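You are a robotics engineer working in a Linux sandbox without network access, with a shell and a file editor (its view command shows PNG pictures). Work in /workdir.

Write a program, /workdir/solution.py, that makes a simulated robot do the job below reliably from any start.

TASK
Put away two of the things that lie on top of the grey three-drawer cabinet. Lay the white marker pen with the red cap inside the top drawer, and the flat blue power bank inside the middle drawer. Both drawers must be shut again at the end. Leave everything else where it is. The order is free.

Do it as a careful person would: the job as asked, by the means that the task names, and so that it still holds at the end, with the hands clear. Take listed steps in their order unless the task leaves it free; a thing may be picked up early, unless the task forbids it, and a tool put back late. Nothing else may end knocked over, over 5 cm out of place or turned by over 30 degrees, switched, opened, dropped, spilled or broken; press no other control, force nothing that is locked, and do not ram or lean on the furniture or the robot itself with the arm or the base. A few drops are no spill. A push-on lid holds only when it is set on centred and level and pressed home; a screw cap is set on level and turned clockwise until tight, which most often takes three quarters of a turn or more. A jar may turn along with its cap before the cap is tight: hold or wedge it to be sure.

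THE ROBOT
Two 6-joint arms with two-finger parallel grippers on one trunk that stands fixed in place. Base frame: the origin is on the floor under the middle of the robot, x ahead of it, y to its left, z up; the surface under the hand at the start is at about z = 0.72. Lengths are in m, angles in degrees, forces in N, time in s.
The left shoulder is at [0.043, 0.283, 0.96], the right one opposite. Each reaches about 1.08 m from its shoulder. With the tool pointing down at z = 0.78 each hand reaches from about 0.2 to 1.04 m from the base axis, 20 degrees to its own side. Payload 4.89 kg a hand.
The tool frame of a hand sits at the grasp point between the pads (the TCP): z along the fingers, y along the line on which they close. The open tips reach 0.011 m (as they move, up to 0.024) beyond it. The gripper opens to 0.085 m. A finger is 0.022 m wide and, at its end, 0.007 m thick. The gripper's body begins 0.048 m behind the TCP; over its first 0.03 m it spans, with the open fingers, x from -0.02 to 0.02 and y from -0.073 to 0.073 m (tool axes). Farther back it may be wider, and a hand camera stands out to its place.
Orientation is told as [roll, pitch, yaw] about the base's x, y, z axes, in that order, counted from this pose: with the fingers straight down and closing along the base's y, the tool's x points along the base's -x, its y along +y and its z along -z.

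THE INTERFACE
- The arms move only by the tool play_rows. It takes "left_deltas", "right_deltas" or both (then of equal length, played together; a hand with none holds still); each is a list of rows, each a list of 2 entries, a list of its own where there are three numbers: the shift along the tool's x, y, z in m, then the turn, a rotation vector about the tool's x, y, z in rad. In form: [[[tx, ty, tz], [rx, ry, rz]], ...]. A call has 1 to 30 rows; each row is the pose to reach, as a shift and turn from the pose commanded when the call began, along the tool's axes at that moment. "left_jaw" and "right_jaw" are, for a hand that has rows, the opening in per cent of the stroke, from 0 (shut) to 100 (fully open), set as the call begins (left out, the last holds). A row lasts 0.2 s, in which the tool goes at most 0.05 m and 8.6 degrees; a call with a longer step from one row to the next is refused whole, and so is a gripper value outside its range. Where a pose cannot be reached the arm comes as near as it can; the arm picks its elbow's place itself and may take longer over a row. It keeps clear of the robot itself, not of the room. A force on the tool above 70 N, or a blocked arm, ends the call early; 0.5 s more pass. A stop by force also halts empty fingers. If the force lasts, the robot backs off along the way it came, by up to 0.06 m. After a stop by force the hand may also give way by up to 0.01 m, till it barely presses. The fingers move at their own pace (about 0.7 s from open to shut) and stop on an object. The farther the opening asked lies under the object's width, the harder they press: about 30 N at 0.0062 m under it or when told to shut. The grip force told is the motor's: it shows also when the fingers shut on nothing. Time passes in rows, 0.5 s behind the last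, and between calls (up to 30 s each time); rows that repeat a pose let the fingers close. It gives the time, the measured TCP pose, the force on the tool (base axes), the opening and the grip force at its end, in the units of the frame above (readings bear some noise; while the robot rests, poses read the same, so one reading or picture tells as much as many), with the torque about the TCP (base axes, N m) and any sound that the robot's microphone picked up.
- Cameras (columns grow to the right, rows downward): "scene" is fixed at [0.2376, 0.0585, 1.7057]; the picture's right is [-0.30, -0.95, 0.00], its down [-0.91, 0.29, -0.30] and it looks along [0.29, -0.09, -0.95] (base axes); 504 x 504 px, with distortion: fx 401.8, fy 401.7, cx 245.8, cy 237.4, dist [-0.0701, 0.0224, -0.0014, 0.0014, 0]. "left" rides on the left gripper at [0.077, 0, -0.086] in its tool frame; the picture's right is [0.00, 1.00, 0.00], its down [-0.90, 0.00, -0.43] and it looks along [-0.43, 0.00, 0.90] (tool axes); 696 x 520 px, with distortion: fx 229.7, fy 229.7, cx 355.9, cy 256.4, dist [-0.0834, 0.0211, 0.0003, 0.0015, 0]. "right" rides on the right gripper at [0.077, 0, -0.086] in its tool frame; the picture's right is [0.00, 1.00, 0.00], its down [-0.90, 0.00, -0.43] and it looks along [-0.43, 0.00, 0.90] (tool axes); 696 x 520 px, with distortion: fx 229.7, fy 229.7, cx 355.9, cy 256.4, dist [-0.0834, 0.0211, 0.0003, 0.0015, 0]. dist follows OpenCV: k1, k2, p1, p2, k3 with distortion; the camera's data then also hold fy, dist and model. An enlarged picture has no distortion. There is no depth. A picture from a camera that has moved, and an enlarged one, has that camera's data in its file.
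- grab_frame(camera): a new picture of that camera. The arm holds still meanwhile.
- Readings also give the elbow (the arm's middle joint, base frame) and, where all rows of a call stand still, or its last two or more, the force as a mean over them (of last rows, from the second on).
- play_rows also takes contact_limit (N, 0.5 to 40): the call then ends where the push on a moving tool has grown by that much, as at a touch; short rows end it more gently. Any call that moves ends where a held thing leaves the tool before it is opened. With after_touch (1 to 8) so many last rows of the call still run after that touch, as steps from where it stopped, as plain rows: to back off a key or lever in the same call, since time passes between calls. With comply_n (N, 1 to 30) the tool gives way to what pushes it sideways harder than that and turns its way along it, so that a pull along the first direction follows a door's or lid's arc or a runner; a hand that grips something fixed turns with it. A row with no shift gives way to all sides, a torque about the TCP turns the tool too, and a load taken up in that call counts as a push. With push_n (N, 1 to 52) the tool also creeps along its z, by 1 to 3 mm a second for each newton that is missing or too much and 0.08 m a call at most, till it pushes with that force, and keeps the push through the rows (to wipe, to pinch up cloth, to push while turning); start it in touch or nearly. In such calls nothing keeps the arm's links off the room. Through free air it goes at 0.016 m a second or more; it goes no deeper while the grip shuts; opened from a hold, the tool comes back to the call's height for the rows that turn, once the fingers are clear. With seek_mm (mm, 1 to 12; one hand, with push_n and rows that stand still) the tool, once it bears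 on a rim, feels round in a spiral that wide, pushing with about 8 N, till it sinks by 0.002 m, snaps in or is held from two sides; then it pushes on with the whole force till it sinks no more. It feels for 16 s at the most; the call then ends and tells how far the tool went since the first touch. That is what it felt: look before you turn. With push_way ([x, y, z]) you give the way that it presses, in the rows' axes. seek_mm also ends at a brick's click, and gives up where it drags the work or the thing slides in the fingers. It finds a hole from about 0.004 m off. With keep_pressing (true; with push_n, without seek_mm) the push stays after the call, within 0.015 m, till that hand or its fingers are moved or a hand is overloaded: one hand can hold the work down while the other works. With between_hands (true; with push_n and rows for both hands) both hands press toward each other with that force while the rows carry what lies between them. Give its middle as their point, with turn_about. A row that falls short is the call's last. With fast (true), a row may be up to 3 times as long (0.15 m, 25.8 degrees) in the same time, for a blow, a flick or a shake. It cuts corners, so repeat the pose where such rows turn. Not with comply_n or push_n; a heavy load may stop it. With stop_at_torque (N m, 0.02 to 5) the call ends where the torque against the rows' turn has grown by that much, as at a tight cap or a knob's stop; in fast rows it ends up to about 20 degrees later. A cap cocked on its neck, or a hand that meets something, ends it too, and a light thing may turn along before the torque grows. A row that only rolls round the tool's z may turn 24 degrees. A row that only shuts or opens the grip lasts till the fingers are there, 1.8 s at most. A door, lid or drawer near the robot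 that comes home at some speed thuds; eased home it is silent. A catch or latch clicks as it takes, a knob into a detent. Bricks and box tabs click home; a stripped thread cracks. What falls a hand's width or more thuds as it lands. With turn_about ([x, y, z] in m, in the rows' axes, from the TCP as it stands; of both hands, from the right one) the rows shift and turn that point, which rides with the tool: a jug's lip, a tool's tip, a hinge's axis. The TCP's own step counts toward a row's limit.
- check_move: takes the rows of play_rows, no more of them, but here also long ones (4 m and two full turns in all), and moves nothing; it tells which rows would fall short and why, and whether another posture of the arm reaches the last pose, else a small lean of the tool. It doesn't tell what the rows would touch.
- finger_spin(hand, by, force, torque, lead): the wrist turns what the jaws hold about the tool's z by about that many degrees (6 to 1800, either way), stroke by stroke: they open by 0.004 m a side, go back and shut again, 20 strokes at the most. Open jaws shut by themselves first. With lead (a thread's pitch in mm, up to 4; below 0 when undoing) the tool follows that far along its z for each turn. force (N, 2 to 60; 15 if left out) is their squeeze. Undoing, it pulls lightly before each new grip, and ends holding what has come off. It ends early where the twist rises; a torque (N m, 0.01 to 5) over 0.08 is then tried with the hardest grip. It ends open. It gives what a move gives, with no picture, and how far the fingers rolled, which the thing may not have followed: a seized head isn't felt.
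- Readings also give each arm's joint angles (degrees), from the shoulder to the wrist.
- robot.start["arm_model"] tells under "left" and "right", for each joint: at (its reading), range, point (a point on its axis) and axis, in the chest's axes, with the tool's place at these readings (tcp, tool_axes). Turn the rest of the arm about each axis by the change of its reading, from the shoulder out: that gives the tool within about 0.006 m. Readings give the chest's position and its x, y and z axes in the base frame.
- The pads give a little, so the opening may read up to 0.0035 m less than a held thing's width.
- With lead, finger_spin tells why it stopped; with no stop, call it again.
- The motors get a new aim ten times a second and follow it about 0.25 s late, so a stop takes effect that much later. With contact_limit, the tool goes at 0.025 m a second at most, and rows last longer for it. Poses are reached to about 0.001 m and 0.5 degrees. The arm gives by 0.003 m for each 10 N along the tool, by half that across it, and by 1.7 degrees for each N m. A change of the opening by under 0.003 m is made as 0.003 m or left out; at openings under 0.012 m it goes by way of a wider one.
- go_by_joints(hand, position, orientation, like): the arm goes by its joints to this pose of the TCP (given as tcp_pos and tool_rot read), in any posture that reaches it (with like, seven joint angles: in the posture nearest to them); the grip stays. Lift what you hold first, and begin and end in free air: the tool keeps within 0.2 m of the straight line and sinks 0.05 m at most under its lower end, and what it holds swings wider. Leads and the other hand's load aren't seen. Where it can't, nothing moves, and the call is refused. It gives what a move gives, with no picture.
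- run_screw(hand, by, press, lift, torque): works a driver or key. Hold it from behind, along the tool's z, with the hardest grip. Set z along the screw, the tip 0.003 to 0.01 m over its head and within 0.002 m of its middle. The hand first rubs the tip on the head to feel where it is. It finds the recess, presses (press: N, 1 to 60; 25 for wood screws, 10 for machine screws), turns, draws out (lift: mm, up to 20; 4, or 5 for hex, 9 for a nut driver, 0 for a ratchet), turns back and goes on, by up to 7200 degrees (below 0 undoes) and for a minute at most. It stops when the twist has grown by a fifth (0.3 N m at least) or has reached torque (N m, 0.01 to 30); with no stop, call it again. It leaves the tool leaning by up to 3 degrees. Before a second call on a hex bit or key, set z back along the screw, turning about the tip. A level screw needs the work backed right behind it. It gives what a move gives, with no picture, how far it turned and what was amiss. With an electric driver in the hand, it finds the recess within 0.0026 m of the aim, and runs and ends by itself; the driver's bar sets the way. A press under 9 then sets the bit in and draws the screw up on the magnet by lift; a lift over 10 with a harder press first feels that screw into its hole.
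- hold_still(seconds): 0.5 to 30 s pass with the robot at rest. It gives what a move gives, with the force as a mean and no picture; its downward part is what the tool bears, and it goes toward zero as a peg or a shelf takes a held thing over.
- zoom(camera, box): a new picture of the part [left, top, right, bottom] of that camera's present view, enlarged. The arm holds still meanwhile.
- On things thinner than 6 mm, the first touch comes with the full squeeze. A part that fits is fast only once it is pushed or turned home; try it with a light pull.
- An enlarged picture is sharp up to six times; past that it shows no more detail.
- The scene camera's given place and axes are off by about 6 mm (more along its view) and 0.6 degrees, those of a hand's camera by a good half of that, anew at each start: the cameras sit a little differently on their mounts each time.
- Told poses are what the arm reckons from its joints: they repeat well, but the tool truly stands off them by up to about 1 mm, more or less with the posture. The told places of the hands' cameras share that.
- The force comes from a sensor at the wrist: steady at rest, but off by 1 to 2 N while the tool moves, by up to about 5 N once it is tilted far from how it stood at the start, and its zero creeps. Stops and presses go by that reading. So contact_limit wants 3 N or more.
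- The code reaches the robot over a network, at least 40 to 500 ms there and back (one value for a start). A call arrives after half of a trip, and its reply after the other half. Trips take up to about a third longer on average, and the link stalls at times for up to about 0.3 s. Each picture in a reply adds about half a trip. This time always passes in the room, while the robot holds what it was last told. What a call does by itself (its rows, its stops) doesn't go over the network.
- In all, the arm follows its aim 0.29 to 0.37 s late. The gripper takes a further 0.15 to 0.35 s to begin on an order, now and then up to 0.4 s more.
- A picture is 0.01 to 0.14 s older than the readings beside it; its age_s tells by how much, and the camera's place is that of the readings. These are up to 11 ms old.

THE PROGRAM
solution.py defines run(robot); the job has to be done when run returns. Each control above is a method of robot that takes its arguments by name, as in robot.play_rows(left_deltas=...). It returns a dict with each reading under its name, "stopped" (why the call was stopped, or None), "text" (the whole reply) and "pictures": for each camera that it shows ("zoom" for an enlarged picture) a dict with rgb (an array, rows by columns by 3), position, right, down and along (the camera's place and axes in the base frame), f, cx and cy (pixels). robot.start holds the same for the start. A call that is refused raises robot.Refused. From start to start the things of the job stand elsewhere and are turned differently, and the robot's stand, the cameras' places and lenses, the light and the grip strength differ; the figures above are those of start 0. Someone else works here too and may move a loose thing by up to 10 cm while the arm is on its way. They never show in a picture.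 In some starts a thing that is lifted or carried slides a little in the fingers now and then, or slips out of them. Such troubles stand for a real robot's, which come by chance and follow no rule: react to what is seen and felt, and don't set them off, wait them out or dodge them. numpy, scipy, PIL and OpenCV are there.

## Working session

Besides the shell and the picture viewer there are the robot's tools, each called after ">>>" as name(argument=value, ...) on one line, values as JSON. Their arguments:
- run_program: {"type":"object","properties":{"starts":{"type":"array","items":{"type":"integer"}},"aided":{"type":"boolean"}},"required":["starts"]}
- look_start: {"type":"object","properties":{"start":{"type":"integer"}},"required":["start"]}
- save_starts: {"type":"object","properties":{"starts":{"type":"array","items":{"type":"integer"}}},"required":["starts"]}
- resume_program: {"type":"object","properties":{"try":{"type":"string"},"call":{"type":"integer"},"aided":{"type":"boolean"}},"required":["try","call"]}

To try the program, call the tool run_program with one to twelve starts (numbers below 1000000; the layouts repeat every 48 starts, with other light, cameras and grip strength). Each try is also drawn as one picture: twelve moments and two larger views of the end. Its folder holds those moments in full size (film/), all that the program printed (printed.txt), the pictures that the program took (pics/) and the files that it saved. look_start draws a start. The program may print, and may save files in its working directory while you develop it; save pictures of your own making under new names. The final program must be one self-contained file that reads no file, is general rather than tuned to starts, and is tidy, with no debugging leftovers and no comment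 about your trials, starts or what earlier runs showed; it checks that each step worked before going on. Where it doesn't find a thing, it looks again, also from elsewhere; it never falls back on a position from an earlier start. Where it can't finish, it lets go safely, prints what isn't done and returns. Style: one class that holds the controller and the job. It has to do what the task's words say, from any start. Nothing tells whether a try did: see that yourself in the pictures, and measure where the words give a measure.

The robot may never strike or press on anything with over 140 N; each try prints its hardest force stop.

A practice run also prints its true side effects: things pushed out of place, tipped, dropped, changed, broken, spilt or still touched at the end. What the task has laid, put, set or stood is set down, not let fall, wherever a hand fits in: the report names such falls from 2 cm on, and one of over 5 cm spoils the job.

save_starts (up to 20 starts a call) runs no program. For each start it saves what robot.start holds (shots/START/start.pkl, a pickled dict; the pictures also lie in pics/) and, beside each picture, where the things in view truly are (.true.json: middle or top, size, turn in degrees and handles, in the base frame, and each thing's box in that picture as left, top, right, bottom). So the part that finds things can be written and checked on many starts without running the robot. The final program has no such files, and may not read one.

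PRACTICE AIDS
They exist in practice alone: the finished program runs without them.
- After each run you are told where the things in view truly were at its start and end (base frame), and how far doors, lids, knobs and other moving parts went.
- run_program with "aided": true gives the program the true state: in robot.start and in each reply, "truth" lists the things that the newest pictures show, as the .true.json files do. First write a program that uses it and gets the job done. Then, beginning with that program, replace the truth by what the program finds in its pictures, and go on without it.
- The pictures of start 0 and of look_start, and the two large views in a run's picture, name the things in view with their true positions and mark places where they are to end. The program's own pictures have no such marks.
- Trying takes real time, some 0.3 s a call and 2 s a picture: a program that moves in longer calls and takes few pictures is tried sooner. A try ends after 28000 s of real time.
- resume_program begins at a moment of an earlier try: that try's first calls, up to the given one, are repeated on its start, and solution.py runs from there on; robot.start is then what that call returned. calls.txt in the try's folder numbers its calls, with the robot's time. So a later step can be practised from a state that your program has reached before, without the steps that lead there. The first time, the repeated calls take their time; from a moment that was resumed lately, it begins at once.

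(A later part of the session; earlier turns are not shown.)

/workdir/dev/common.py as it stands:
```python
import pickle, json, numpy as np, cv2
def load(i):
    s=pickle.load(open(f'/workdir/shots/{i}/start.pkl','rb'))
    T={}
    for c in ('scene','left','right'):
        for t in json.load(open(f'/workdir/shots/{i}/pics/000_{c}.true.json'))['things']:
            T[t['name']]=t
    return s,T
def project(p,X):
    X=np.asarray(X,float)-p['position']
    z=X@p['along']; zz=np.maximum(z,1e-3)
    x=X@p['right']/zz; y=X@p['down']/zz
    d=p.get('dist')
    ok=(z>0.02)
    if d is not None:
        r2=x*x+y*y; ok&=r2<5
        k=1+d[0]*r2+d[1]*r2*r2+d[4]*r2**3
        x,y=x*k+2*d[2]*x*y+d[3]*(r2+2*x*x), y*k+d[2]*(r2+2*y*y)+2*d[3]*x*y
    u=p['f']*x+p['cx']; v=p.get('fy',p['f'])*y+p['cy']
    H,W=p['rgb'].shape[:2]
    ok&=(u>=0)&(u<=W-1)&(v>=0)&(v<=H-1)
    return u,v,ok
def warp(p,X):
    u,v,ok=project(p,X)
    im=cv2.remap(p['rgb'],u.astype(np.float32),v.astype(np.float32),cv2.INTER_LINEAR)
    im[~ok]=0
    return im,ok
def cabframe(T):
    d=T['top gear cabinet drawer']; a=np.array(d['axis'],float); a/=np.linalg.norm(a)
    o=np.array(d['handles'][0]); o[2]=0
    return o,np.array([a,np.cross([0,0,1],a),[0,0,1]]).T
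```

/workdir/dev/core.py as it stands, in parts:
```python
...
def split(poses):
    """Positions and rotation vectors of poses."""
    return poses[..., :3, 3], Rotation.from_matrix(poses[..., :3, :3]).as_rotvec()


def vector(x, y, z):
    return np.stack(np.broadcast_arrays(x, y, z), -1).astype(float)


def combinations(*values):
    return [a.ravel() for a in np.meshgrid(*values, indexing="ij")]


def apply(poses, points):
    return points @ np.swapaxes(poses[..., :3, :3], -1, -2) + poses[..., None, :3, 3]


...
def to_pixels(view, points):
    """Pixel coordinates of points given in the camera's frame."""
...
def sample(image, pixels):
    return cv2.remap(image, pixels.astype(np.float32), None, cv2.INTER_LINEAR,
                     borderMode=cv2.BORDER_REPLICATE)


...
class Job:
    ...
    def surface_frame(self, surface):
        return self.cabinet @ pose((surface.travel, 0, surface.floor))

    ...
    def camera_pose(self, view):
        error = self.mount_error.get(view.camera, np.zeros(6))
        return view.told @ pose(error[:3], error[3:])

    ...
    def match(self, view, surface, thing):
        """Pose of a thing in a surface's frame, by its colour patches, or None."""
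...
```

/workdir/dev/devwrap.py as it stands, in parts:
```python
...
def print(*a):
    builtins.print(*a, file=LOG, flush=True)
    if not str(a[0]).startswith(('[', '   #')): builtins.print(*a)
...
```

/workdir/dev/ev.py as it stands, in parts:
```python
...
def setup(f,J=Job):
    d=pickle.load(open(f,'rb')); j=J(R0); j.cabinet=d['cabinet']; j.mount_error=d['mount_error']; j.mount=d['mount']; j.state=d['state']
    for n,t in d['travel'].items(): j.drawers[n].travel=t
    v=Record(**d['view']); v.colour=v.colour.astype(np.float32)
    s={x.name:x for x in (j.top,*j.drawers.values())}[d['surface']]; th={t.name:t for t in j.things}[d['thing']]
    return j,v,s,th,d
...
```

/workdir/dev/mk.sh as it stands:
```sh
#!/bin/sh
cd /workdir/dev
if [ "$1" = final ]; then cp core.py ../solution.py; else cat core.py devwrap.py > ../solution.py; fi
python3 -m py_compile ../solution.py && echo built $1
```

```bash
cd /workdir/dev && ./mk.sh && cat > sm.py <<'E'
import sys,glob,re
for d in sorted(glob.glob(f'/workdir/runs/{sys.argv[1]}_start*'),key=lambda s:int(s.split('start')[1])):
    n=int(d.split('start')[1]); out=[]
    for l in open(d+'/log.txt'):
        l=l.rstrip()
        if m:=re.search(r'\] fit (\S+).*?(?:array\(\[(.*?)\]\), np.float64\((.*?)\)|\{)',l): out.append(f"fit{m[1]}({','.join(f'{float(x):.0f}' for x in m[2].split(','))},{m[3]})" if m[2] else f'fit{m[1]}')
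        elif m:=re.search(r'examine\[(\d+)\] (\w+) \w+ (\w+).*? (True|False)(?:.*err \[(.*?)\] (\S+))?',l): out.append(f"e{m[1]}{m[2][0]}"+('-' if m[4]=='False' else f"({','.join(f'{float(x):.0f}' for x in m[5].split())},{float(m[6]):.0f})" if m[5] else '+'))
        elif m:=re.search(r'\] drawer (\w+) drawer (\w+) (\w+)',l): out.append(f'{m[2][0]}:{m[3][:3]}')
        elif m:=re.search(r'\]   travel (\S+)',l): out[-1]+=f'>{float(m[1]):.2f}'
        elif m:=re.search(r'\] plan (?:marker|power bank) (\w+) tilt (\S+) shift (\S+) open (\S+) score (\S+)',l): last=f'{m[1][0]}t{m[2]}s{m[3]}[{m[5]}]'
        elif 'TRANSFER' in l: out.append('T:'+last)
        elif m:=re.search(r'plan slide (\w+) \[(.*?)\] tilt (\d+)',l): sl=f'{m[1][0]}{sum(float(x)**2 for x in m[2].split())**.5:.2f}t{m[3]}'
        elif 'SLIDE' in l: out.append('S:'+sl)
        elif 'no plan' in l: out.append('NOPLAN')
        elif m:=re.match(r'\[(\d+)s.* end',l): out.append(m[1]+'s')
        elif not l.startswith(('[','   #')): out.append('<<'+l[:130]+'>>')
        elif 'short' in l: out.append('<short>')
    print(f'{n}(L{n%48}):',' '.join(out))
E
```

```text
built
```

>>> run_program(starts=[494,496,505,506,513,525,509,499,502,514,487,483], aided=true)

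```text
start 494: the program ran to its end; ended at 300 s after 128 calls; force stops 0; side effects: none; picture: runs/007_start494/film.png
truly, at the start (base frame, m): top gear cabinet drawer middle [0.834, 0.1, 0.606], slid to 0.0 (shut 0.0, open 0.455); marker pen middle [1.001, -0.006, 0.729], turned 118.0 degrees; middle gear cabinet drawer middle [0.83, 0.1, 0.408], slid to 0.0 (shut 0.0, open 0.455); power bank middle [1.012, 0.211, 0.728], turned -116.0 degrees; masking tape middle [0.782, 0.234, 0.732], turned -91.0 degrees; torch middle [0.878, -0.016, 0.742], turned -84.0 degrees
truly, at the end (base frame, m): top gear cabinet drawer middle [0.834, 0.1, 0.606], slid to -0.0 (shut 0.0, open 0.455); middle gear cabinet drawer middle [0.83, 0.1, 0.408], slid to -0.0 (shut 0.0, open 0.455); power bank middle [0.873, 0.174, 0.373], turned -150.0 degrees
truly, parts that move: top gear cabinet drawer slides from 0 (shut) to 455 (open) mm: 0 at the start, 0 to 340.9 on the way, -0 at the end; middle gear cabinet drawer slides from 0 (shut) to 455 (open) mm: 0 at the start, 0 to 349.7 on the way, -0 at the end; bottom gear cabinet drawer slides from 0 (shut) to 455 (open) mm: 0 at the start, 0 to 0 on the way, 0 at the end

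start 496: the program ran to its end; ended at 348 s after 140 calls; force stops 0; side effects: none; picture: runs/007_start496/film.png
truly, at the start (base frame, m): top gear cabinet drawer middle [0.884, 0.25, 0.606], slid to 0.0 (shut 0.0, open 0.455); marker pen middle [1.073, 0.257, 0.729], turned 130.0 degrees; middle gear cabinet drawer middle [0.88, 0.25, 0.408], slid to 0.0 (shut 0.0, open 0.455); power bank middle [1.116, 0.404, 0.728], turned 175.0 degrees; masking tape middle [0.832, 0.384, 0.732], turned -91.0 degrees
truly, at the end (base frame, m): top gear cabinet drawer middle [0.884, 0.25, 0.606], slid to 0.0 (shut 0.0, open 0.455); middle gear cabinet drawer middle [0.88, 0.25, 0.408], slid to -0.0 (shut 0.0, open 0.455); power bank middle [0.921, 0.336, 0.373], turned -134.0 degrees
truly, parts that move: top gear cabinet drawer slides from 0 (shut) to 455 (open) mm: 0 at the start, 0 to 336.9 on the way, 0 at the end; middle gear cabinet drawer slides from 0 (shut) to 455 (open) mm: 0 at the start, 0 to 405.3 on the way, -0 at the end; bottom gear cabinet drawer slides from 0 (shut) to 455 (open) mm: 0 at the start, 0 to 0 on the way, 0 at the end
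Looking again: no way to grip the power bank.
Looking again: no way to grip the power bank.

start 505: the program ran to its end; ended at 293 s after 119 calls; force stops 0; side effects: none; picture: runs/007_start505/film.png
truly, at the start (base frame, m): top gear cabinet drawer middle [0.834, 0.1, 0.606], slid to 0.0 (shut 0.0, open 0.455); marker pen middle [1.024, 0.247, 0.729], turned 86.0 degrees; middle gear cabinet drawer middle [0.83, 0.1, 0.408], slid to 0.0 (shut 0.0, open 0.455); power bank middle [0.922, -0.029, 0.728], turned 75.0 degrees; masking tape middle [0.782, 0.234, 0.732], turned -91.0 degrees; torch middle [0.798, -0.051, 0.742], turned -84.0 degrees
truly, at the end (base frame, m): top gear cabinet drawer middle [0.834, 0.1, 0.606], slid to -0.0 (shut 0.0, open 0.455); marker pen middle [0.852, 0.133, 0.593], turned 90.0 degrees; middle gear cabinet drawer middle [0.83, 0.1, 0.408], slid to -0.0 (shut 0.0, open 0.455); power bank middle [0.882, 0.174, 0.373], turned 45.0 degrees
truly, parts that move: top gear cabinet drawer slides from 0 (shut) to 455 (open) mm: 0 at the start, 0 to 340.3 on the way, -0 at the end; middle gear cabinet drawer slides from 0 (shut) to 455 (open) mm: 0 at the start, 0 to 350.3 on the way, -0 at the end; bottom gear cabinet drawer slides from 0 (shut) to 455 (open) mm: 0 at the start, 0 to 0 on the way, 0 at the end

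start 506: the program ran to its end; ended at 358 s after 134 calls; force stops 0; side effects: none; picture: runs/007_start506/film.png
truly, at the start (base frame, m): top gear cabinet drawer middle [0.884, 0.15, 0.606], slid to 0.0 (shut 0.0, open 0.455); marker pen middle [1.082, 0.178, 0.729], turned 1.0 degrees; middle gear cabinet drawer middle [0.88, 0.15, 0.408], slid to 0.0 (shut 0.0, open 0.455); power bank middle [1.056, 0.266, 0.728], turned -103.0 degrees; masking tape middle [0.832, 0.284, 0.732], turned -91.0 degrees
truly, at the end (base frame, m): top gear cabinet drawer middle [0.884, 0.15, 0.606], slid to 0.0 (shut 0.0, open 0.455); middle gear cabinet drawer middle [0.88, 0.15, 0.408], slid to -0.0 (shut 0.0, open 0.455); power bank middle [0.942, 0.206, 0.373], turned -150.0 degrees
truly, parts that move: top gear cabinet drawer slides from 0 (shut) to 455 (open) mm: 0 at the start, 0 to 338.6 on the way, 0 at the end; middle gear cabinet drawer slides from 0 (shut) to 455 (open) mm: 0 at the start, 0 to 404 on the way, -0 at the end; bottom gear cabinet drawer slides from 0 (shut) to 455 (open) mm: 0 at the start, 0 to 0 on the way, 0 at the end
Looking again: the marker is no longer where it was.
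Looking again: the marker is no longer where it was.

start 513: the program ran to its end; ended at 318 s after 125 calls; force stops 0; side effects: none; picture: runs/007_start513/film.png
truly, at the start (base frame, m): top gear cabinet drawer middle [0.834, 0.1, 0.606], slid to 0.0 (shut 0.0, open 0.455); marker pen middle [1.009, 0.076, 0.729], turned 167.0 degrees; middle gear cabinet drawer middle [0.83, 0.1, 0.408], slid to 0.0 (shut 0.0, open 0.455); power bank middle [1.029, 0.252, 0.728], turned -89.0 degrees; torch middle [0.885, -0.016, 0.742], turned -84.0 degrees; masking tape middle [0.782, 0.234, 0.732], turned -91.0 degrees
truly, at the end (base frame, m): top gear cabinet drawer middle [0.834, 0.1, 0.606], slid to 0.0 (shut 0.0, open 0.455); middle gear cabinet drawer middle [0.83, 0.1, 0.408], slid to -0.0 (shut 0.0, open 0.455); power bank middle [0.871, 0.166, 0.373], turned -150.0 degrees
truly, parts that move: top gear cabinet drawer slides from 0 (shut) to 455 (open) mm: 0 at the start, 0 to 336.6 on the way, 0 at the end; middle gear cabinet drawer slides from 0 (shut) to 455 (open) mm: 0 at the start, 0 to 344.5 on the way, -0 at the end; bottom gear cabinet drawer slides from 0 (shut) to 455 (open) mm: 0 at the start, 0 to 0 on the way, 0 at the end

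start 525: the program ran to its end; ended at 224 s after 78 calls; force stops 0; side effects: none; picture: runs/007_start525/film.png
truly, at the start (base frame, m): top gear cabinet drawer middle [0.5, -0.635, 0.606], slid to 0.0 (shut 0.0, open 0.455); marker pen middle [0.561, -0.897, 0.729], turned 96.0 degrees; middle gear cabinet drawer middle [0.5, -0.63, 0.408], slid to 0.0 (shut 0.0, open 0.455); power bank middle [0.519, -0.681, 0.728], turned 0.0 degrees; torch middle [0.33, -0.598, 0.742], turned -174.0 degrees; masking tape middle [0.634, -0.582, 0.732], turned 179.0 degrees
truly, at the end (base frame, m): top gear cabinet drawer middle [0.5, -0.635, 0.606], slid to 0.0 (shut 0.0, open 0.455); middle gear cabinet drawer middle [0.5, -0.63, 0.408], slid to 0.0 (shut 0.0, open 0.455); power bank middle [0.572, -0.681, 0.373], turned 151.0 degrees; torch middle [0.33, -0.598, 0.742], turned -174.0 degrees; highlighter middle [0.357, -0.853, 0.728], turned -152.0 degrees
truly, parts that move: top gear cabinet drawer slides from 0 (shut) to 455 (open) mm: 0 at the start, 0 to 341.2 on the way, 0 at the end; middle gear cabinet drawer slides from 0 (shut) to 455 (open) mm: 0 at the start, 0 to 425.9 on the way, 0 at the end; bottom gear cabinet drawer slides from 0 (shut) to 455 (open) mm: 0 at the start, 0 to 0 on the way, 0 at the end

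start 509: the program ran to its end; ended at 218 s after 80 calls; force stops 0; side effects: none; picture: runs/007_start509/film.png
truly, at the start (base frame, m): top gear cabinet drawer middle [0.802, -0.448, 0.606], slid to 0.0 (shut 0.0, open 0.455); marker pen middle [0.835, -0.636, 0.729], turned 52.0 degrees; middle gear cabinet drawer middle [0.799, -0.445, 0.408], slid to 0.0 (shut 0.0, open 0.455); power bank middle [0.98, -0.456, 0.728], turned -112.0 degrees; torch middle [0.73, -0.54, 0.742], turned -129.0 degrees
truly, at the end (base frame, m): top gear cabinet drawer middle [0.802, -0.448, 0.606], slid to -0.0 (shut 0.0, open 0.455); marker pen middle [0.891, -0.412, 0.593], turned 75.0 degrees; middle gear cabinet drawer middle [0.799, -0.445, 0.408], slid to -0.0 (shut 0.0, open 0.455); power bank middle [0.882, -0.451, 0.373], turned -30.0 degrees
truly, parts that move: top gear cabinet drawer slides from 0 (shut) to 455 (open) mm: 0 at the start, 0 to 342.6 on the way, -0 at the end; middle gear cabinet drawer slides from 0 (shut) to 455 (open) mm: 0 at the start, 0 to 427.8 on the way, -0 at the end; bottom gear cabinet drawer slides from 0 (shut) to 455 (open) mm: 0 at the start, 0 to 0 on the way, 0 at the end

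start 499: the program ran to its end; ended at 236 s after 100 calls; force stops 0; side effects: none; picture: runs/007_start499/film.png
truly, at the start (base frame, m): top gear cabinet drawer middle [0.732, -0.307, 0.606], slid to 0.0 (shut 0.0, open 0.455); marker pen middle [0.777, -0.47, 0.729], turned 106.0 degrees; middle gear cabinet drawer middle [0.728, -0.303, 0.408], slid to 0.0 (shut 0.0, open 0.455); power bank middle [1.037, -0.393, 0.728], turned 119.0 degrees; torch middle [0.666, -0.406, 0.742], turned -129.0 degrees; masking tape middle [0.789, -0.175, 0.732], turned -136.0 degrees; highlighter middle [0.865, -0.566, 0.728], turned -107.0 degrees
truly, at the end (base frame, m): top gear cabinet drawer middle [0.732, -0.307, 0.606], slid to 0.0 (shut 0.0, open 0.455); marker pen middle [0.791, -0.274, 0.593], turned -165.0 degrees; middle gear cabinet drawer middle [0.728, -0.303, 0.408], slid to -0.0 (shut 0.0, open 0.455); power bank middle [0.82, -0.297, 0.373], turned -1.0 degrees; cereal bowl middle [0.572, 0.714, 0.754], turned -45.0 degrees
truly, parts that move: top gear cabinet drawer slides from 0 (shut) to 455 (open) mm: 0 at the start, 0 to 346.3 on the way, 0 at the end; middle gear cabinet drawer slides from 0 (shut) to 455 (open) mm: 0 at the start, 0 to 433.7 on the way, -0 at the end; bottom gear cabinet drawer slides from 0 (shut) to 455 (open) mm: 0 at the start, 0 to 0 on the way, 0 at the end

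start 502: the program ran to its end; ended at 280 s after 99 calls; force stops 0; side effects: none; picture: runs/007_start502/film.png
truly, at the start (base frame, m): top gear cabinet drawer middle [0.873, -0.166, 0.606], slid to 0.0 (shut 0.0, open 0.455); marker pen middle [0.921, -0.193, 0.729], turned 154.0 degrees; middle gear cabinet drawer middle [0.869, -0.162, 0.408], slid to 0.0 (shut 0.0, open 0.455); power bank middle [1.081, -0.18, 0.728], turned -144.0 degrees; torch middle [0.787, -0.244, 0.742], turned -129.0 degrees
truly, at the end (base frame, m): top gear cabinet drawer middle [0.873, -0.166, 0.606], slid to 0.0 (shut 0.0, open 0.455); marker pen middle [0.958, -0.132, 0.593], turned 180.0 degrees; middle gear cabinet drawer middle [0.869, -0.162, 0.408], slid to -0.0 (shut 0.0, open 0.455); power bank middle [0.96, -0.218, 0.373], turned -135.0 degrees
truly, parts that move: top gear cabinet drawer slides from 0 (shut) to 455 (open) mm: 0 at the start, 0 to 342.2 on the way, 0 at the end; middle gear cabinet drawer slides from 0 (shut) to 455 (open) mm: 0 at the start, 0 to 426.1 on the way, -0 at the end; bottom gear cabinet drawer slides from 0 (shut) to 455 (open) mm: 0 at the start, 0 to 0 on the way, 0 at the end
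Looking again: no way to grip the power bank.

start 514: the program ran to its end; ended at 292 s after 103 calls; force stops 0; side effects: none; picture: runs/007_start514/film.png
truly, at the start (base frame, m): top gear cabinet drawer middle [0.802, -0.165, 0.606], slid to 0.0 (shut 0.0, open 0.455); marker pen middle [0.952, -0.196, 0.729], turned 115.0 degrees; middle gear cabinet drawer middle [0.799, -0.162, 0.408], slid to 0.0 (shut 0.0, open 0.455); power bank middle [1.09, -0.22, 0.728], turned -133.0 degrees; torch middle [0.733, -0.261, 0.742], turned -129.0 degrees; highlighter middle [0.932, -0.421, 0.728], turned -107.0 degrees; masking tape middle [0.86, -0.034, 0.732], turned -136.0 degrees
truly, at the end (base frame, m): top gear cabinet drawer middle [0.802, -0.165, 0.606], slid to 0.0 (shut 0.0, open 0.455); middle gear cabinet drawer middle [0.799, -0.162, 0.408], slid to -0.0 (shut 0.0, open 0.455); power bank middle [0.882, -0.182, 0.373], turned -165.0 degrees
truly, parts that move: top gear cabinet drawer slides from 0 (shut) to 455 (open) mm: 0 at the start, 0 to 342.3 on the way, 0 at the end; middle gear cabinet drawer slides from 0 (shut) to 455 (open) mm: 0 at the start, 0 to 427.4 on the way, -0 at the end; bottom gear cabinet drawer slides from 0 (shut) to 455 (open) mm: 0 at the start, 0 to 0 on the way, 0 at the end
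Looking again: no way to grip the power bank.

start 487: the program ran to its end; ended at 297 s after 113 calls; force stops 0; side effects: none; picture: runs/007_start487/film.png
truly, at the start (base frame, m): top gear cabinet drawer middle [0.802, -0.166, 0.606], slid to 0.0 (shut 0.0, open 0.455); marker pen middle [1.1, -0.291, 0.729], turned -133.0 degrees; middle gear cabinet drawer middle [0.799, -0.162, 0.408], slid to 0.0 (shut 0.0, open 0.455); power bank middle [1.015, -0.21, 0.728], turned -46.0 degrees; torch middle [0.765, -0.293, 0.742], turned -129.0 degrees; masking tape middle [0.86, -0.034, 0.732], turned -136.0 degrees
truly, at the end (base frame, m): top gear cabinet drawer middle [0.802, -0.166, 0.606], slid to 0.0 (shut 0.0, open 0.455); marker pen middle [0.826, -0.185, 0.592], turned 61.0 degrees; middle gear cabinet drawer middle [0.799, -0.162, 0.408], slid to -0.0 (shut 0.0, open 0.455); power bank middle [0.89, -0.187, 0.373], turned -165.0 degrees
truly, parts that move: top gear cabinet drawer slides from 0 (shut) to 455 (open) mm: 0 at the start, 0 to 341.7 on the way, 0 at the end; middle gear cabinet drawer slides from 0 (shut) to 455 (open) mm: 0 at the start, 0 to 428.1 on the way, -0 at the end; bottom gear cabinet drawer slides from 0 (shut) to 455 (open) mm: 0 at the start, 0 to 0 on the way, 0 at the end
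Looking again: stopped in row 11 (right hand): the held thing left the tool; the commanded pose is now the measured one.

start 483: the program ran to its end; ended at 307 s after 116 calls; force stops 0; side effects: none; picture: runs/007_start483/film.png
truly, at the start (base frame, m): top gear cabinet drawer middle [0.731, -0.095, 0.606], slid to 0.0 (shut 0.0, open 0.455); marker pen middle [0.725, -0.19, 0.729], turned 63.0 degrees; middle gear cabinet drawer middle [0.728, -0.092, 0.408], slid to 0.0 (shut 0.0, open 0.455); power bank middle [1.054, -0.191, 0.728], turned 109.0 degrees; torch middle [0.586, -0.114, 0.742], turned -129.0 degrees; highlighter middle [0.786, -0.275, 0.728], turned -107.0 degrees; masking tape middle [0.789, 0.036, 0.732], turned -136.0 degrees
truly, at the end (base frame, m): top gear cabinet drawer middle [0.731, -0.095, 0.606], slid to -0.0 (shut 0.0, open 0.455); marker pen middle [0.73, -0.144, 0.593], turned 90.0 degrees; middle gear cabinet drawer middle [0.728, -0.092, 0.408], slid to -0.0 (shut 0.0, open 0.455); power bank middle [1.054, -0.191, 0.728], turned 109.0 degrees
truly, parts that move: top gear cabinet drawer slides from 0 (shut) to 455 (open) mm: 0 at the start, 0 to 343.3 on the way, -0 at the end; middle gear cabinet drawer slides from 0 (shut) to 455 (open) mm: 0 at the start, 0 to 423.1 on the way, -0 at the end; bottom gear cabinet drawer slides from 0 (shut) to 455 (open) mm: 0 at the start, 0 to 0 on the way, 0 at the end
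Looking again: the power bank is no longer where it was.
Looking again: the power bank is no longer where it was.
Looking again: the power bank is no longer where it was.
Looking again: the power bank is no longer where it was.
Looking again: the power bank is no longer where it was.
Looking again: the power bank is no longer where it was.
Trouble: the power bank could not be put away.
Trouble: the middle drawer could not be moved.
Not done: the power bank is not in the middle drawer.
```

```bash
cd /workdir/dev && python3 sm.py 007
```

```text
483(L3): fit0.16(-2,1,0.3) fit1.00(-3,-0,0.2) e0c(0,-1,1) l:bar>0.34 e1t- e2c(-2,-2,1) T:rt0s0.0[12,41] e3t(-1,-1,0) l:bar>0.00 e4c(1,1,-1) l:bar>0.33 l:pan>0.42 e5m- e6c- <<Looking again: the power bank is no longer where it was.>> e7c- e8m- e9c(2,1,-2) e10c- <<Looking again: the power bank is no longer where it was.>> e11c(-1,-1,-1) e12c- <<Looking again: the power bank is no longer where it was.>> e13c(1,1,-1) e14c- <<Looking again: the power bank is no longer where it was.>> e15c(1,1,-1) e16c- <<Looking again: the power bank is no longer where it was.>> e17c(-1,-2,-2) e18c- <<Looking again: the power bank is no longer where it was.>> e19c(19,-6,-7) <<Trouble: the power bank could not be put away.>> l:pan>0.10 l:bar>0.00 e20c(1,1,-1) <<Trouble: the middle drawer could not be moved.>> <<Not done: the power bank is not in the middle drawer.>> 307s
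487(L7): fit0.09(-1,-1,0.37) fit0.97(-2,-1,0.53) e0c(6,1,-0) l:bar>0.34 e1t- e2c(3,-1,0) T:rt-40s0.0[-6,19] <<Looking again: stopped in row 11 (right hand): the held thing left the tool; the commanded pose is now the measured one.>> e3c- e4t(-1,-3,1) e5t(-3,-2,1) T:rt-10s0.0[11,41] e6t(-2,-3,1) l:bar>0.00 e7c(-4,-2,-1) l:bar>0.43 e8m- e9c(0,-0,-0) T:rt-30s0[9,21] e10m(2,0,-1) l:pan>0.10 l:bar>0.00 297s
494(L14): fit0.34(-1,-0,0.28) fit0.84(1,1,0.19) e0c(-1,-4,1) l:bar>0.17 l:pan>0.34 e1t- e2c(2,-3,0) T:lt-40s0.02[6,33] e3t(2,-4,0) l:pan>0.06 l:bar>0.00 e4c(4,0,-0) l:bar>0.16 l:pan>0.35 e5m- e6c(-0,-1,0) S:l0.03t30 e7c(1,1,-1) e8c(-2,-1,-1) T:lt-20s0[10,31] e9m(-1,2,-0) l:pan>0.10 l:bar>0.00 300s
496(L16): fit0.03(3,0,0.64) fit0.91(-2,1,0.21) e0c(3,-1,0) r:bar>0.23 r:pan>0.34 e1t- e2c(1,-2,1) T:lt-40s0.0[5,33] e3t(-0,-2,1) l:pan>0.06 l:bar>0.00 e4c(-1,2,0) r:bar>0.23 r:pan>0.41 e5m- NOPLAN <<Looking again: no way to grip the power bank.>> e6c(-0,-4,0) e7c(-2,-1,0) NOPLAN <<Looking again: no way to grip the power bank.>> e8c(-2,4,-4) e9c(1,0,0) S:l0.19t48 e10c(-2,-0,0) e11c(-3,-1,0) T:lt0s0[12,32] e12m(0,1,1) l:pan>0.10 l:bar>0.00 348s
499(L19): fit0.25(10,3,0.03) fit0.69(8,-2,-0.21) e0c(-2,-5,2) r:bar>0.34 e1t- e2c(2,0,2) T:rt0s0.0[12,40] e3t(1,2,0) r:bar>0.00 e4c(4,-4,0) l:bar>0.35 l:pan>0.42 e5m- e6c(2,-2,-0) T:rt-30s0[-0,14] e7m(-3,3,0) r:pan>0.10 r:bar>0.00 236s
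502(L22): fit0.25(-4,0,-0.31) fit0.81(-3,1,-0.35) e0c(4,-3,1) l:bar>0.34 e1t- e2c(3,-1,1) T:rt0s0.0[12,41] e3t(1,-2,0) r:bar>0.00 e4c(5,-1,0) l:bar>0.43 e5m- NOPLAN <<Looking again: no way to grip the power bank.>> e6c(-3,5,0) e7c(0,-1,1) S:r0.11t48 e8c(-0,1,1) e9c(-0,2,1) T:rt-30s0[9,25] e10m(-2,3,0) l:bar>0.00 280s
505(L25): fit0.16(5,8,1.09) fit0.91(-1,1,0.23) e0c(-1,-0,0) l:bar>0.17 l:pan>0.34 e1t- e2c(-4,2,-0) T:lt-40s0.0[1,29] e3t(-3,-1,1) l:pan>0.06 l:bar>0.00 e4c(-2,-2,0) l:bar>0.16 l:pan>0.35 e5m- e6c(0,-2,-0) T:rt-20s0[10,24] e7m(1,1,-0) l:pan>0.10 l:bar>0.00 293s
506(L26): fit0.44(2,-1,0.33) fit1.00(-1,-0,0.55) e0c(-4,-6,-0) l:bar>0.23 l:pan>0.34 e1t- e2c- <<Looking again: the marker is no longer where it was.>> e3c(-2,2,-1) e4c- <<Looking again: the marker is no longer where it was.>> e5c(-4,2,-0) e6c(-4,-3,-0) T:lt30s-0.04[-4,24] e7t(3,-4,-0) l:pan>0.06 l:bar>0.00 e8c(1,-5,-0) r:bar>0.21 r:pan>0.40 e9m- e10c(-3,2,-0) e11c(-2,3,-0) T:lt-30s0[-1,14] e12m(-4,2,-1) l:pan>0.10 l:bar>0.00 358s
509(L29): fit0.31(-1,1,0.19) fit0.94(-2,-0,0.06) e0c(1,-4,1) r:bar>0.34 e1t- e2c(4,-3,1) T:rt0s0.0[12,41] e3t(-1,-2,1) r:bar>0.00 e4c(-1,-0,-0) r:bar>0.43 e5m- e6c(2,-0,-0) T:rt10s0[10,30] e7m(-0,0,-0) r:bar>0.00 218s
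513(L33): fit0.38(-3,-1,0.17) fit1.00(-3,1,0.35) e0c(6,2,-0) l:bar>0.17 l:pan>0.34 e1t- e2c(2,-1,0) T:lt-30s0.0[7,34] e3t(2,-0,1) l:pan>0.06 l:bar>0.00 e4c(2,3,0) l:bar>0.16 l:pan>0.35 e5m- e6c(2,0,-0) S:l0.05t30 e7c(2,-0,0) e8c(-3,0,0) T:lt10s0[10,20] e9m(-2,3,-1) l:pan>0.10 l:bar>0.00 318s
514(L34): fit0.22(-2,-0,0.09) fit0.97(-2,-0,0.1) e0c(1,-2,0) l:bar>0.34 e1t- e2c(1,-2,1) T:rt-10s0.0[8,37] e3t(1,-2,-1) l:bar>0.00 e4c(-1,-0,0) l:bar>0.43 e5m- NOPLAN <<Looking again: no way to grip the power bank.>> e6c(-4,1,0) e7c(-2,-2,-0) S:r0.08t48 e8c(3,2,-0) e9c(-2,0,0) T:rt-30s0[8,26] e10m(0,-1,-0) l:bar>0.00 292s
525(L45): fit0.34(-2,-2,0.25) fit0.91(-1,2,0.4) e0c(-0,-2,0) r:bar>0.34 e1t- e2c(2,-1,0) T:rt0s0.0[12,40] e3t(0,0,-1) r:bar>0.00 e4c(-1,-2,-1) r:bar>0.43 e5m- e6c(-1,-0,-0) T:rt-30s0[9,25] e7m(1,-3,0) r:bar>0.00 224s
```

```bash
cd /workdir/dev && R=../runs/007_start; python3 ev.py 5 1.4 ${R}483/e{04,06,07,10,19}.pkl ${R}506/e0{2,4,6}.pkl ${R}496/e0{4,7}.pkl ${R}502/e0{4,6}.pkl ${R}514/e0{4,6}.pkl ${R}487/e02.pkl
```

```text
(no output)
```

View /workdir/dev/m.png

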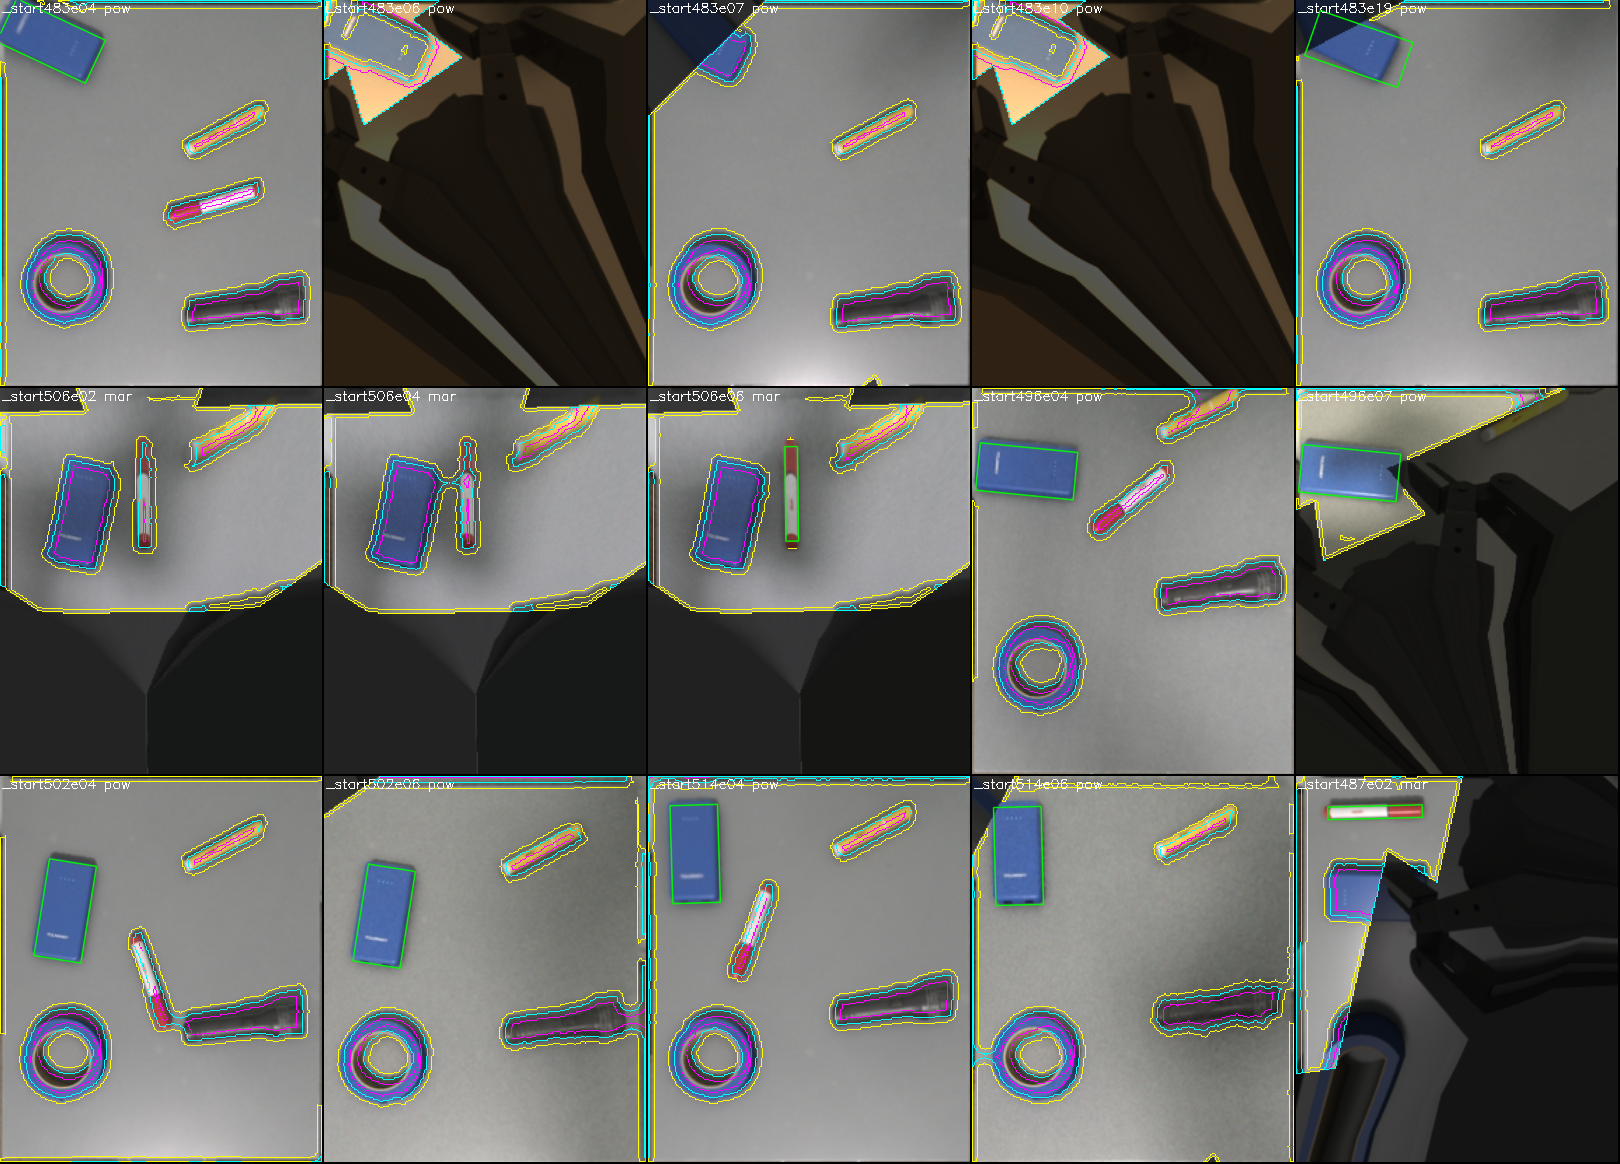

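```bash
cd /workdir/dev && grep -A12 "TRANSFER" ../runs/007_start487/log.txt | head -16 | cut -c1-250; cat > cs.py <<'E'
from ev import *
# raw chroma of surface, bank, cap, body, per picture
for d in sorted(glob.glob('../runs/00[67]_start*')):
  out=[]
  for f in sorted(glob.glob(d+'/e*.pkl')):
    j,v,s,th,dd=setup(f)
    if dd['lie'] is None: continue
    def raw(x,y,z):
        p=apply(inv(j.camera_pose(v))@j.surface_frame(s)@dd['lie'],vector(*combinations(x,y,[z])))
        return np.median(np.exp(sample(v.colour,to_pixels(v,p)[None])[0])-12,0).round().astype(int)
    if th.slides: out.append(f"{v.camera[0]}{s.name[0]} B{raw(np.linspace(-.05,.05,9),np.linspace(-.02,.02,5),.016)} S{raw(np.linspace(-.06,.06,9),[-.055,.055],0)}")
    else: out.append(f"{v.camera[0]}{s.name[0]} R{raw(np.linspace(.03,.06,5),[-.003,0,.003],.012)} W{raw(np.linspace(-.05,.01,9),[-.003,0,.003],.012)} S{raw(np.linspace(-.06,.06,9),[-.03,.03],0)}")
  print(d[-6:],' | '.join(out[:6]).replace('  ',' ').replace('[ ','['))
E
python3 cs.py
```

```text
[59s #20] TRANSFER pick [ 1.094 -0.292  0.748] place [0.582 0.046 0.612]
   #23 t67 r n8 {'contact_limit': 6} p[ 1.094 -0.292  0.749] F[ 0.3 -1.7  1.3] w0.0619 g0  
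   #24 t68 r n1 {'right_jaw': 0.0} p[ 1.094 -0.292  0.749] F[ 1.1 -1.9  2.7] w0.0168 g36  
   #28 t81 r n11 {} p[0.598 0.074 0.728] F[ 1.4 -0.7 -0.2] w0.0000 g29 stopped in row 11 (right hand): the held thing left the tool; the commanded pose is now the measured one ['heard: thud', 'stopped in row 11 (right hand): the held thing left the t
   #29 t82 r n1 {} p[0.598 0.074 0.728] F[ 1.2 -0.5 -0.2] w0.0000 g29  
Looking again: stopped in row 11 (right hand): the held thing left the tool; the commanded pose is now the measured one.
[89s #33] examine[3] cabinet top marker False 
[94s #35] examine[4] top drawer marker True at [-0.269 -0.015] -77 err [-1.  -3.4] 0.7
[94s #35] plan marker right tilt 0 shift 0.0 open 0.040 score 10,40 place [-0.254 -0.015  0.027] cpu 1.4
[94s #35] plan marker right tilt 0 shift 0.0 open 0.040 score 10,40 place [-0.264 -0.025  0.027] cpu 1.3
[100s #37] examine[5] top drawer marker True at [-0.27  -0.017] -77 err [-2.6 -2.3] 0.7
[100s #37] plan marker right tilt -10 shift 0.0 open 0.040 score 11,41 place [-0.263 -0.007  0.028] cpu 1.3
[100s #37] TRANSFER pick [0.598 0.066 0.612] place [0.585 0.062 0.612]
   #40 t109 r n10 {'contact_limit': 6} p[0.598 0.067 0.613] F[ 0.8 -0.1  0.8] w0.0401 g0  
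   #41 t110 r n1 {'right_jaw': 0.0} p[0.598 0.067 0.612] F[ 1.  -0.4  0.6] w0.0168 g37  
   #45 t120 r n12 {'contact_limit': 4} p[0.586 0.063 0.612] F[1.9 0.4 1.5] w0.0168 g36 stopped in row 12 (right hand): the force on the tool changed by as much as was asked; the commanded pose now  
start0 rc R[145 75 72] W[192 209 203] S[104 117 113] | rc R[142 60 56] W[196 214 208] S[107 121 118] | rt R[142 55 51] W[193 208 203] S[168 183 180] | rc B[43 75 130] S[99 113 109] | rc B[47 78 131] S[102 115 112] | rc B[47 78 130] S[101 114 111]
start2 rc R[143 51 45] W[201 207 195] S[121 129 122] | rc R[139 61 56] W[192 196 184] S[142 151 143] | rc R[169 56 48] W[228 235 224] S[122 130 123] | rt R[146 63 57] W[182 189 178] S[158 165 156] | rc B[44 72 120] S[103 110 103] | rc B[43 70 116] S[101 108 102]
start9 rc R[144 64 60] W[209 219 215] S[119 132 129] | rc R[148 52 48] W[203 217 210] S[110 124 121] | rt R[130 58 56] W[184 199 194] S[158 172 168] | rc B[46 80 138] S[107 120 118] | rc B[46 82 142] S[112 125 123] | rm B[39 61 103] S[125 138 135]
art483 rc R[127 51 45] W[170 182 171] S[93 104 97] | rc R[134 49 43] W[185 199 187] S[103 114 107] | rt R[111 48 43] W[147 159 149] S[136 148 139] | rc B[36 63 104] S[83 94 87] | rc B[29 51 87] S[69 78 72] | rc B[33 57 95] S[74 85 79]
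art487 rc R[145 73 68] W[180 193 183] S[96 107 101] | rc R[144 70 65] W[184 197 185] S[104 116 110] | rt R[141 57 52] W[197 212 202] S[177 191 182] | rt R[147 58 52] W[194 206 197] S[170 183 175] | rt R[150 79 74] W[185 199 189] S[163 175 167] | rc B[45 76 124] S[99 111 106]
art494 lc R[126 46 39] W[169 190 175] S[94 109 100] | lc R[143 55 47] W[192 215 199] S[109 127 116] | lt R[114 59 52] W[158 176 162] S[131 148 137] | lc B[37 65 103] S[83 97 88] | lc B[27 47 71] S[65 78 70] | lc B[30 52 77] S[70 84 75]
art496 lc R[108 37 30] W[144 152 137] S[81 87 79] | lc R[140 49 41] W[185 187 170] S[112 121 110] | lt R[105 43 37] W[163 170 156] S[134 141 129] | lc B[35 56 91] S[78 83 77] | rc B[45 74 119] S[101 110 101] | lc B[34 53 84] S[78 84 77]
art499 rc R[155 53 44] W[195 201 183] S[120 128 115] | rc R[157 53 43] W[195 201 183] S[121 128 115] | rt R[162 71 62] W[211 217 200] S[184 190 175] | rc B[51 82 127] S[112 120 108] | rc B[50 81 125] S[110 119 107] | rm B[36 55 85] S[131 137 125]
art502 rc R[139 49 47] W[176 194 191] S[105 121 121] | rc R[146 51 48] W[185 204 202] S[110 126 126] | rt R[134 63 62] W[169 188 186] S[160 178 179] | rc B[45 78 135] S[101 117 116] | lc B[44 75 130] S[99 112 111] | rc B[52 89 152] S[111 128 128]
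art505 lc R[121 45 40] W[172 190 181] S[89 101 96] | lc R[108 44 39] W[129 147 135] S[79 92 85] | lt R[114 42 38] W[148 165 156] S[129 144 137] | lc B[48 82 137] S[108 122 117] | rc B[68 101 157] S[138 150 141] | rm B[40 63 105] S[135 144 134]
art506 lc R[115 35 28] W[164 157 138] S[93 92 80] | lc R[123 37 29] W[171 164 145] S[98 96 85] | lc R[111 34 27] W[162 154 134] S[88 87 76] | lc R[87 35 28] W[113 110 93] S[63 62 53] | lt R[117 38 30] W[148 143 124] S[125 120 105] | lc B[42 60 92] S[90 89 78]
art509 rc R[145 58 50] W[198 212 198] S[107 119 110] | rc R[171 61 54] W[226 241 225] S[128 141 131] | rt R[143 62 55] W[196 208 195] S[167 180 168] | rc B[49 81 131] S[109 121 112] | rc B[55 91 145] S[122 135 125] | rm B[39 66 109] S[142 154 144]
art513 lc R[118 41 36] W[150 165 153] S[91 103 96] | lc R[133 47 41] W[167 183 171] S[99 112 104] | lt R[116 57 54] W[164 177 166] S[137 151 142] | lc B[34 57 92] S[75 86 79] | lc B[37 63 101] S[76 87 81] | lc B[33 53 82] S[71 83 76]
art514 rc R[147 51 43] W[192 208 192] S[112 126 116] | rc R[154 60 52] W[190 208 192] S[117 131 121] | rt R[141 58 51] W[185 199 185] S[166 182 170] | rc B[48 81 130] S[106 120 110] | lc B[32 57 95] S[76 87 80] | rc B[46 78 125] S[100 113 104]
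art525 rc R[136 46 36] W[173 177 152] S[103 109 94] | rc R[136 44 34] W[174 180 156] S[105 111 96] | rt R[127 54 44] W[155 160 140] S[151 155 135] | rc B[51 79 119] S[112 118 102] | rc B[58 87 128] S[121 128 111] | rm B[43 64 95] S[140 144 126]
```

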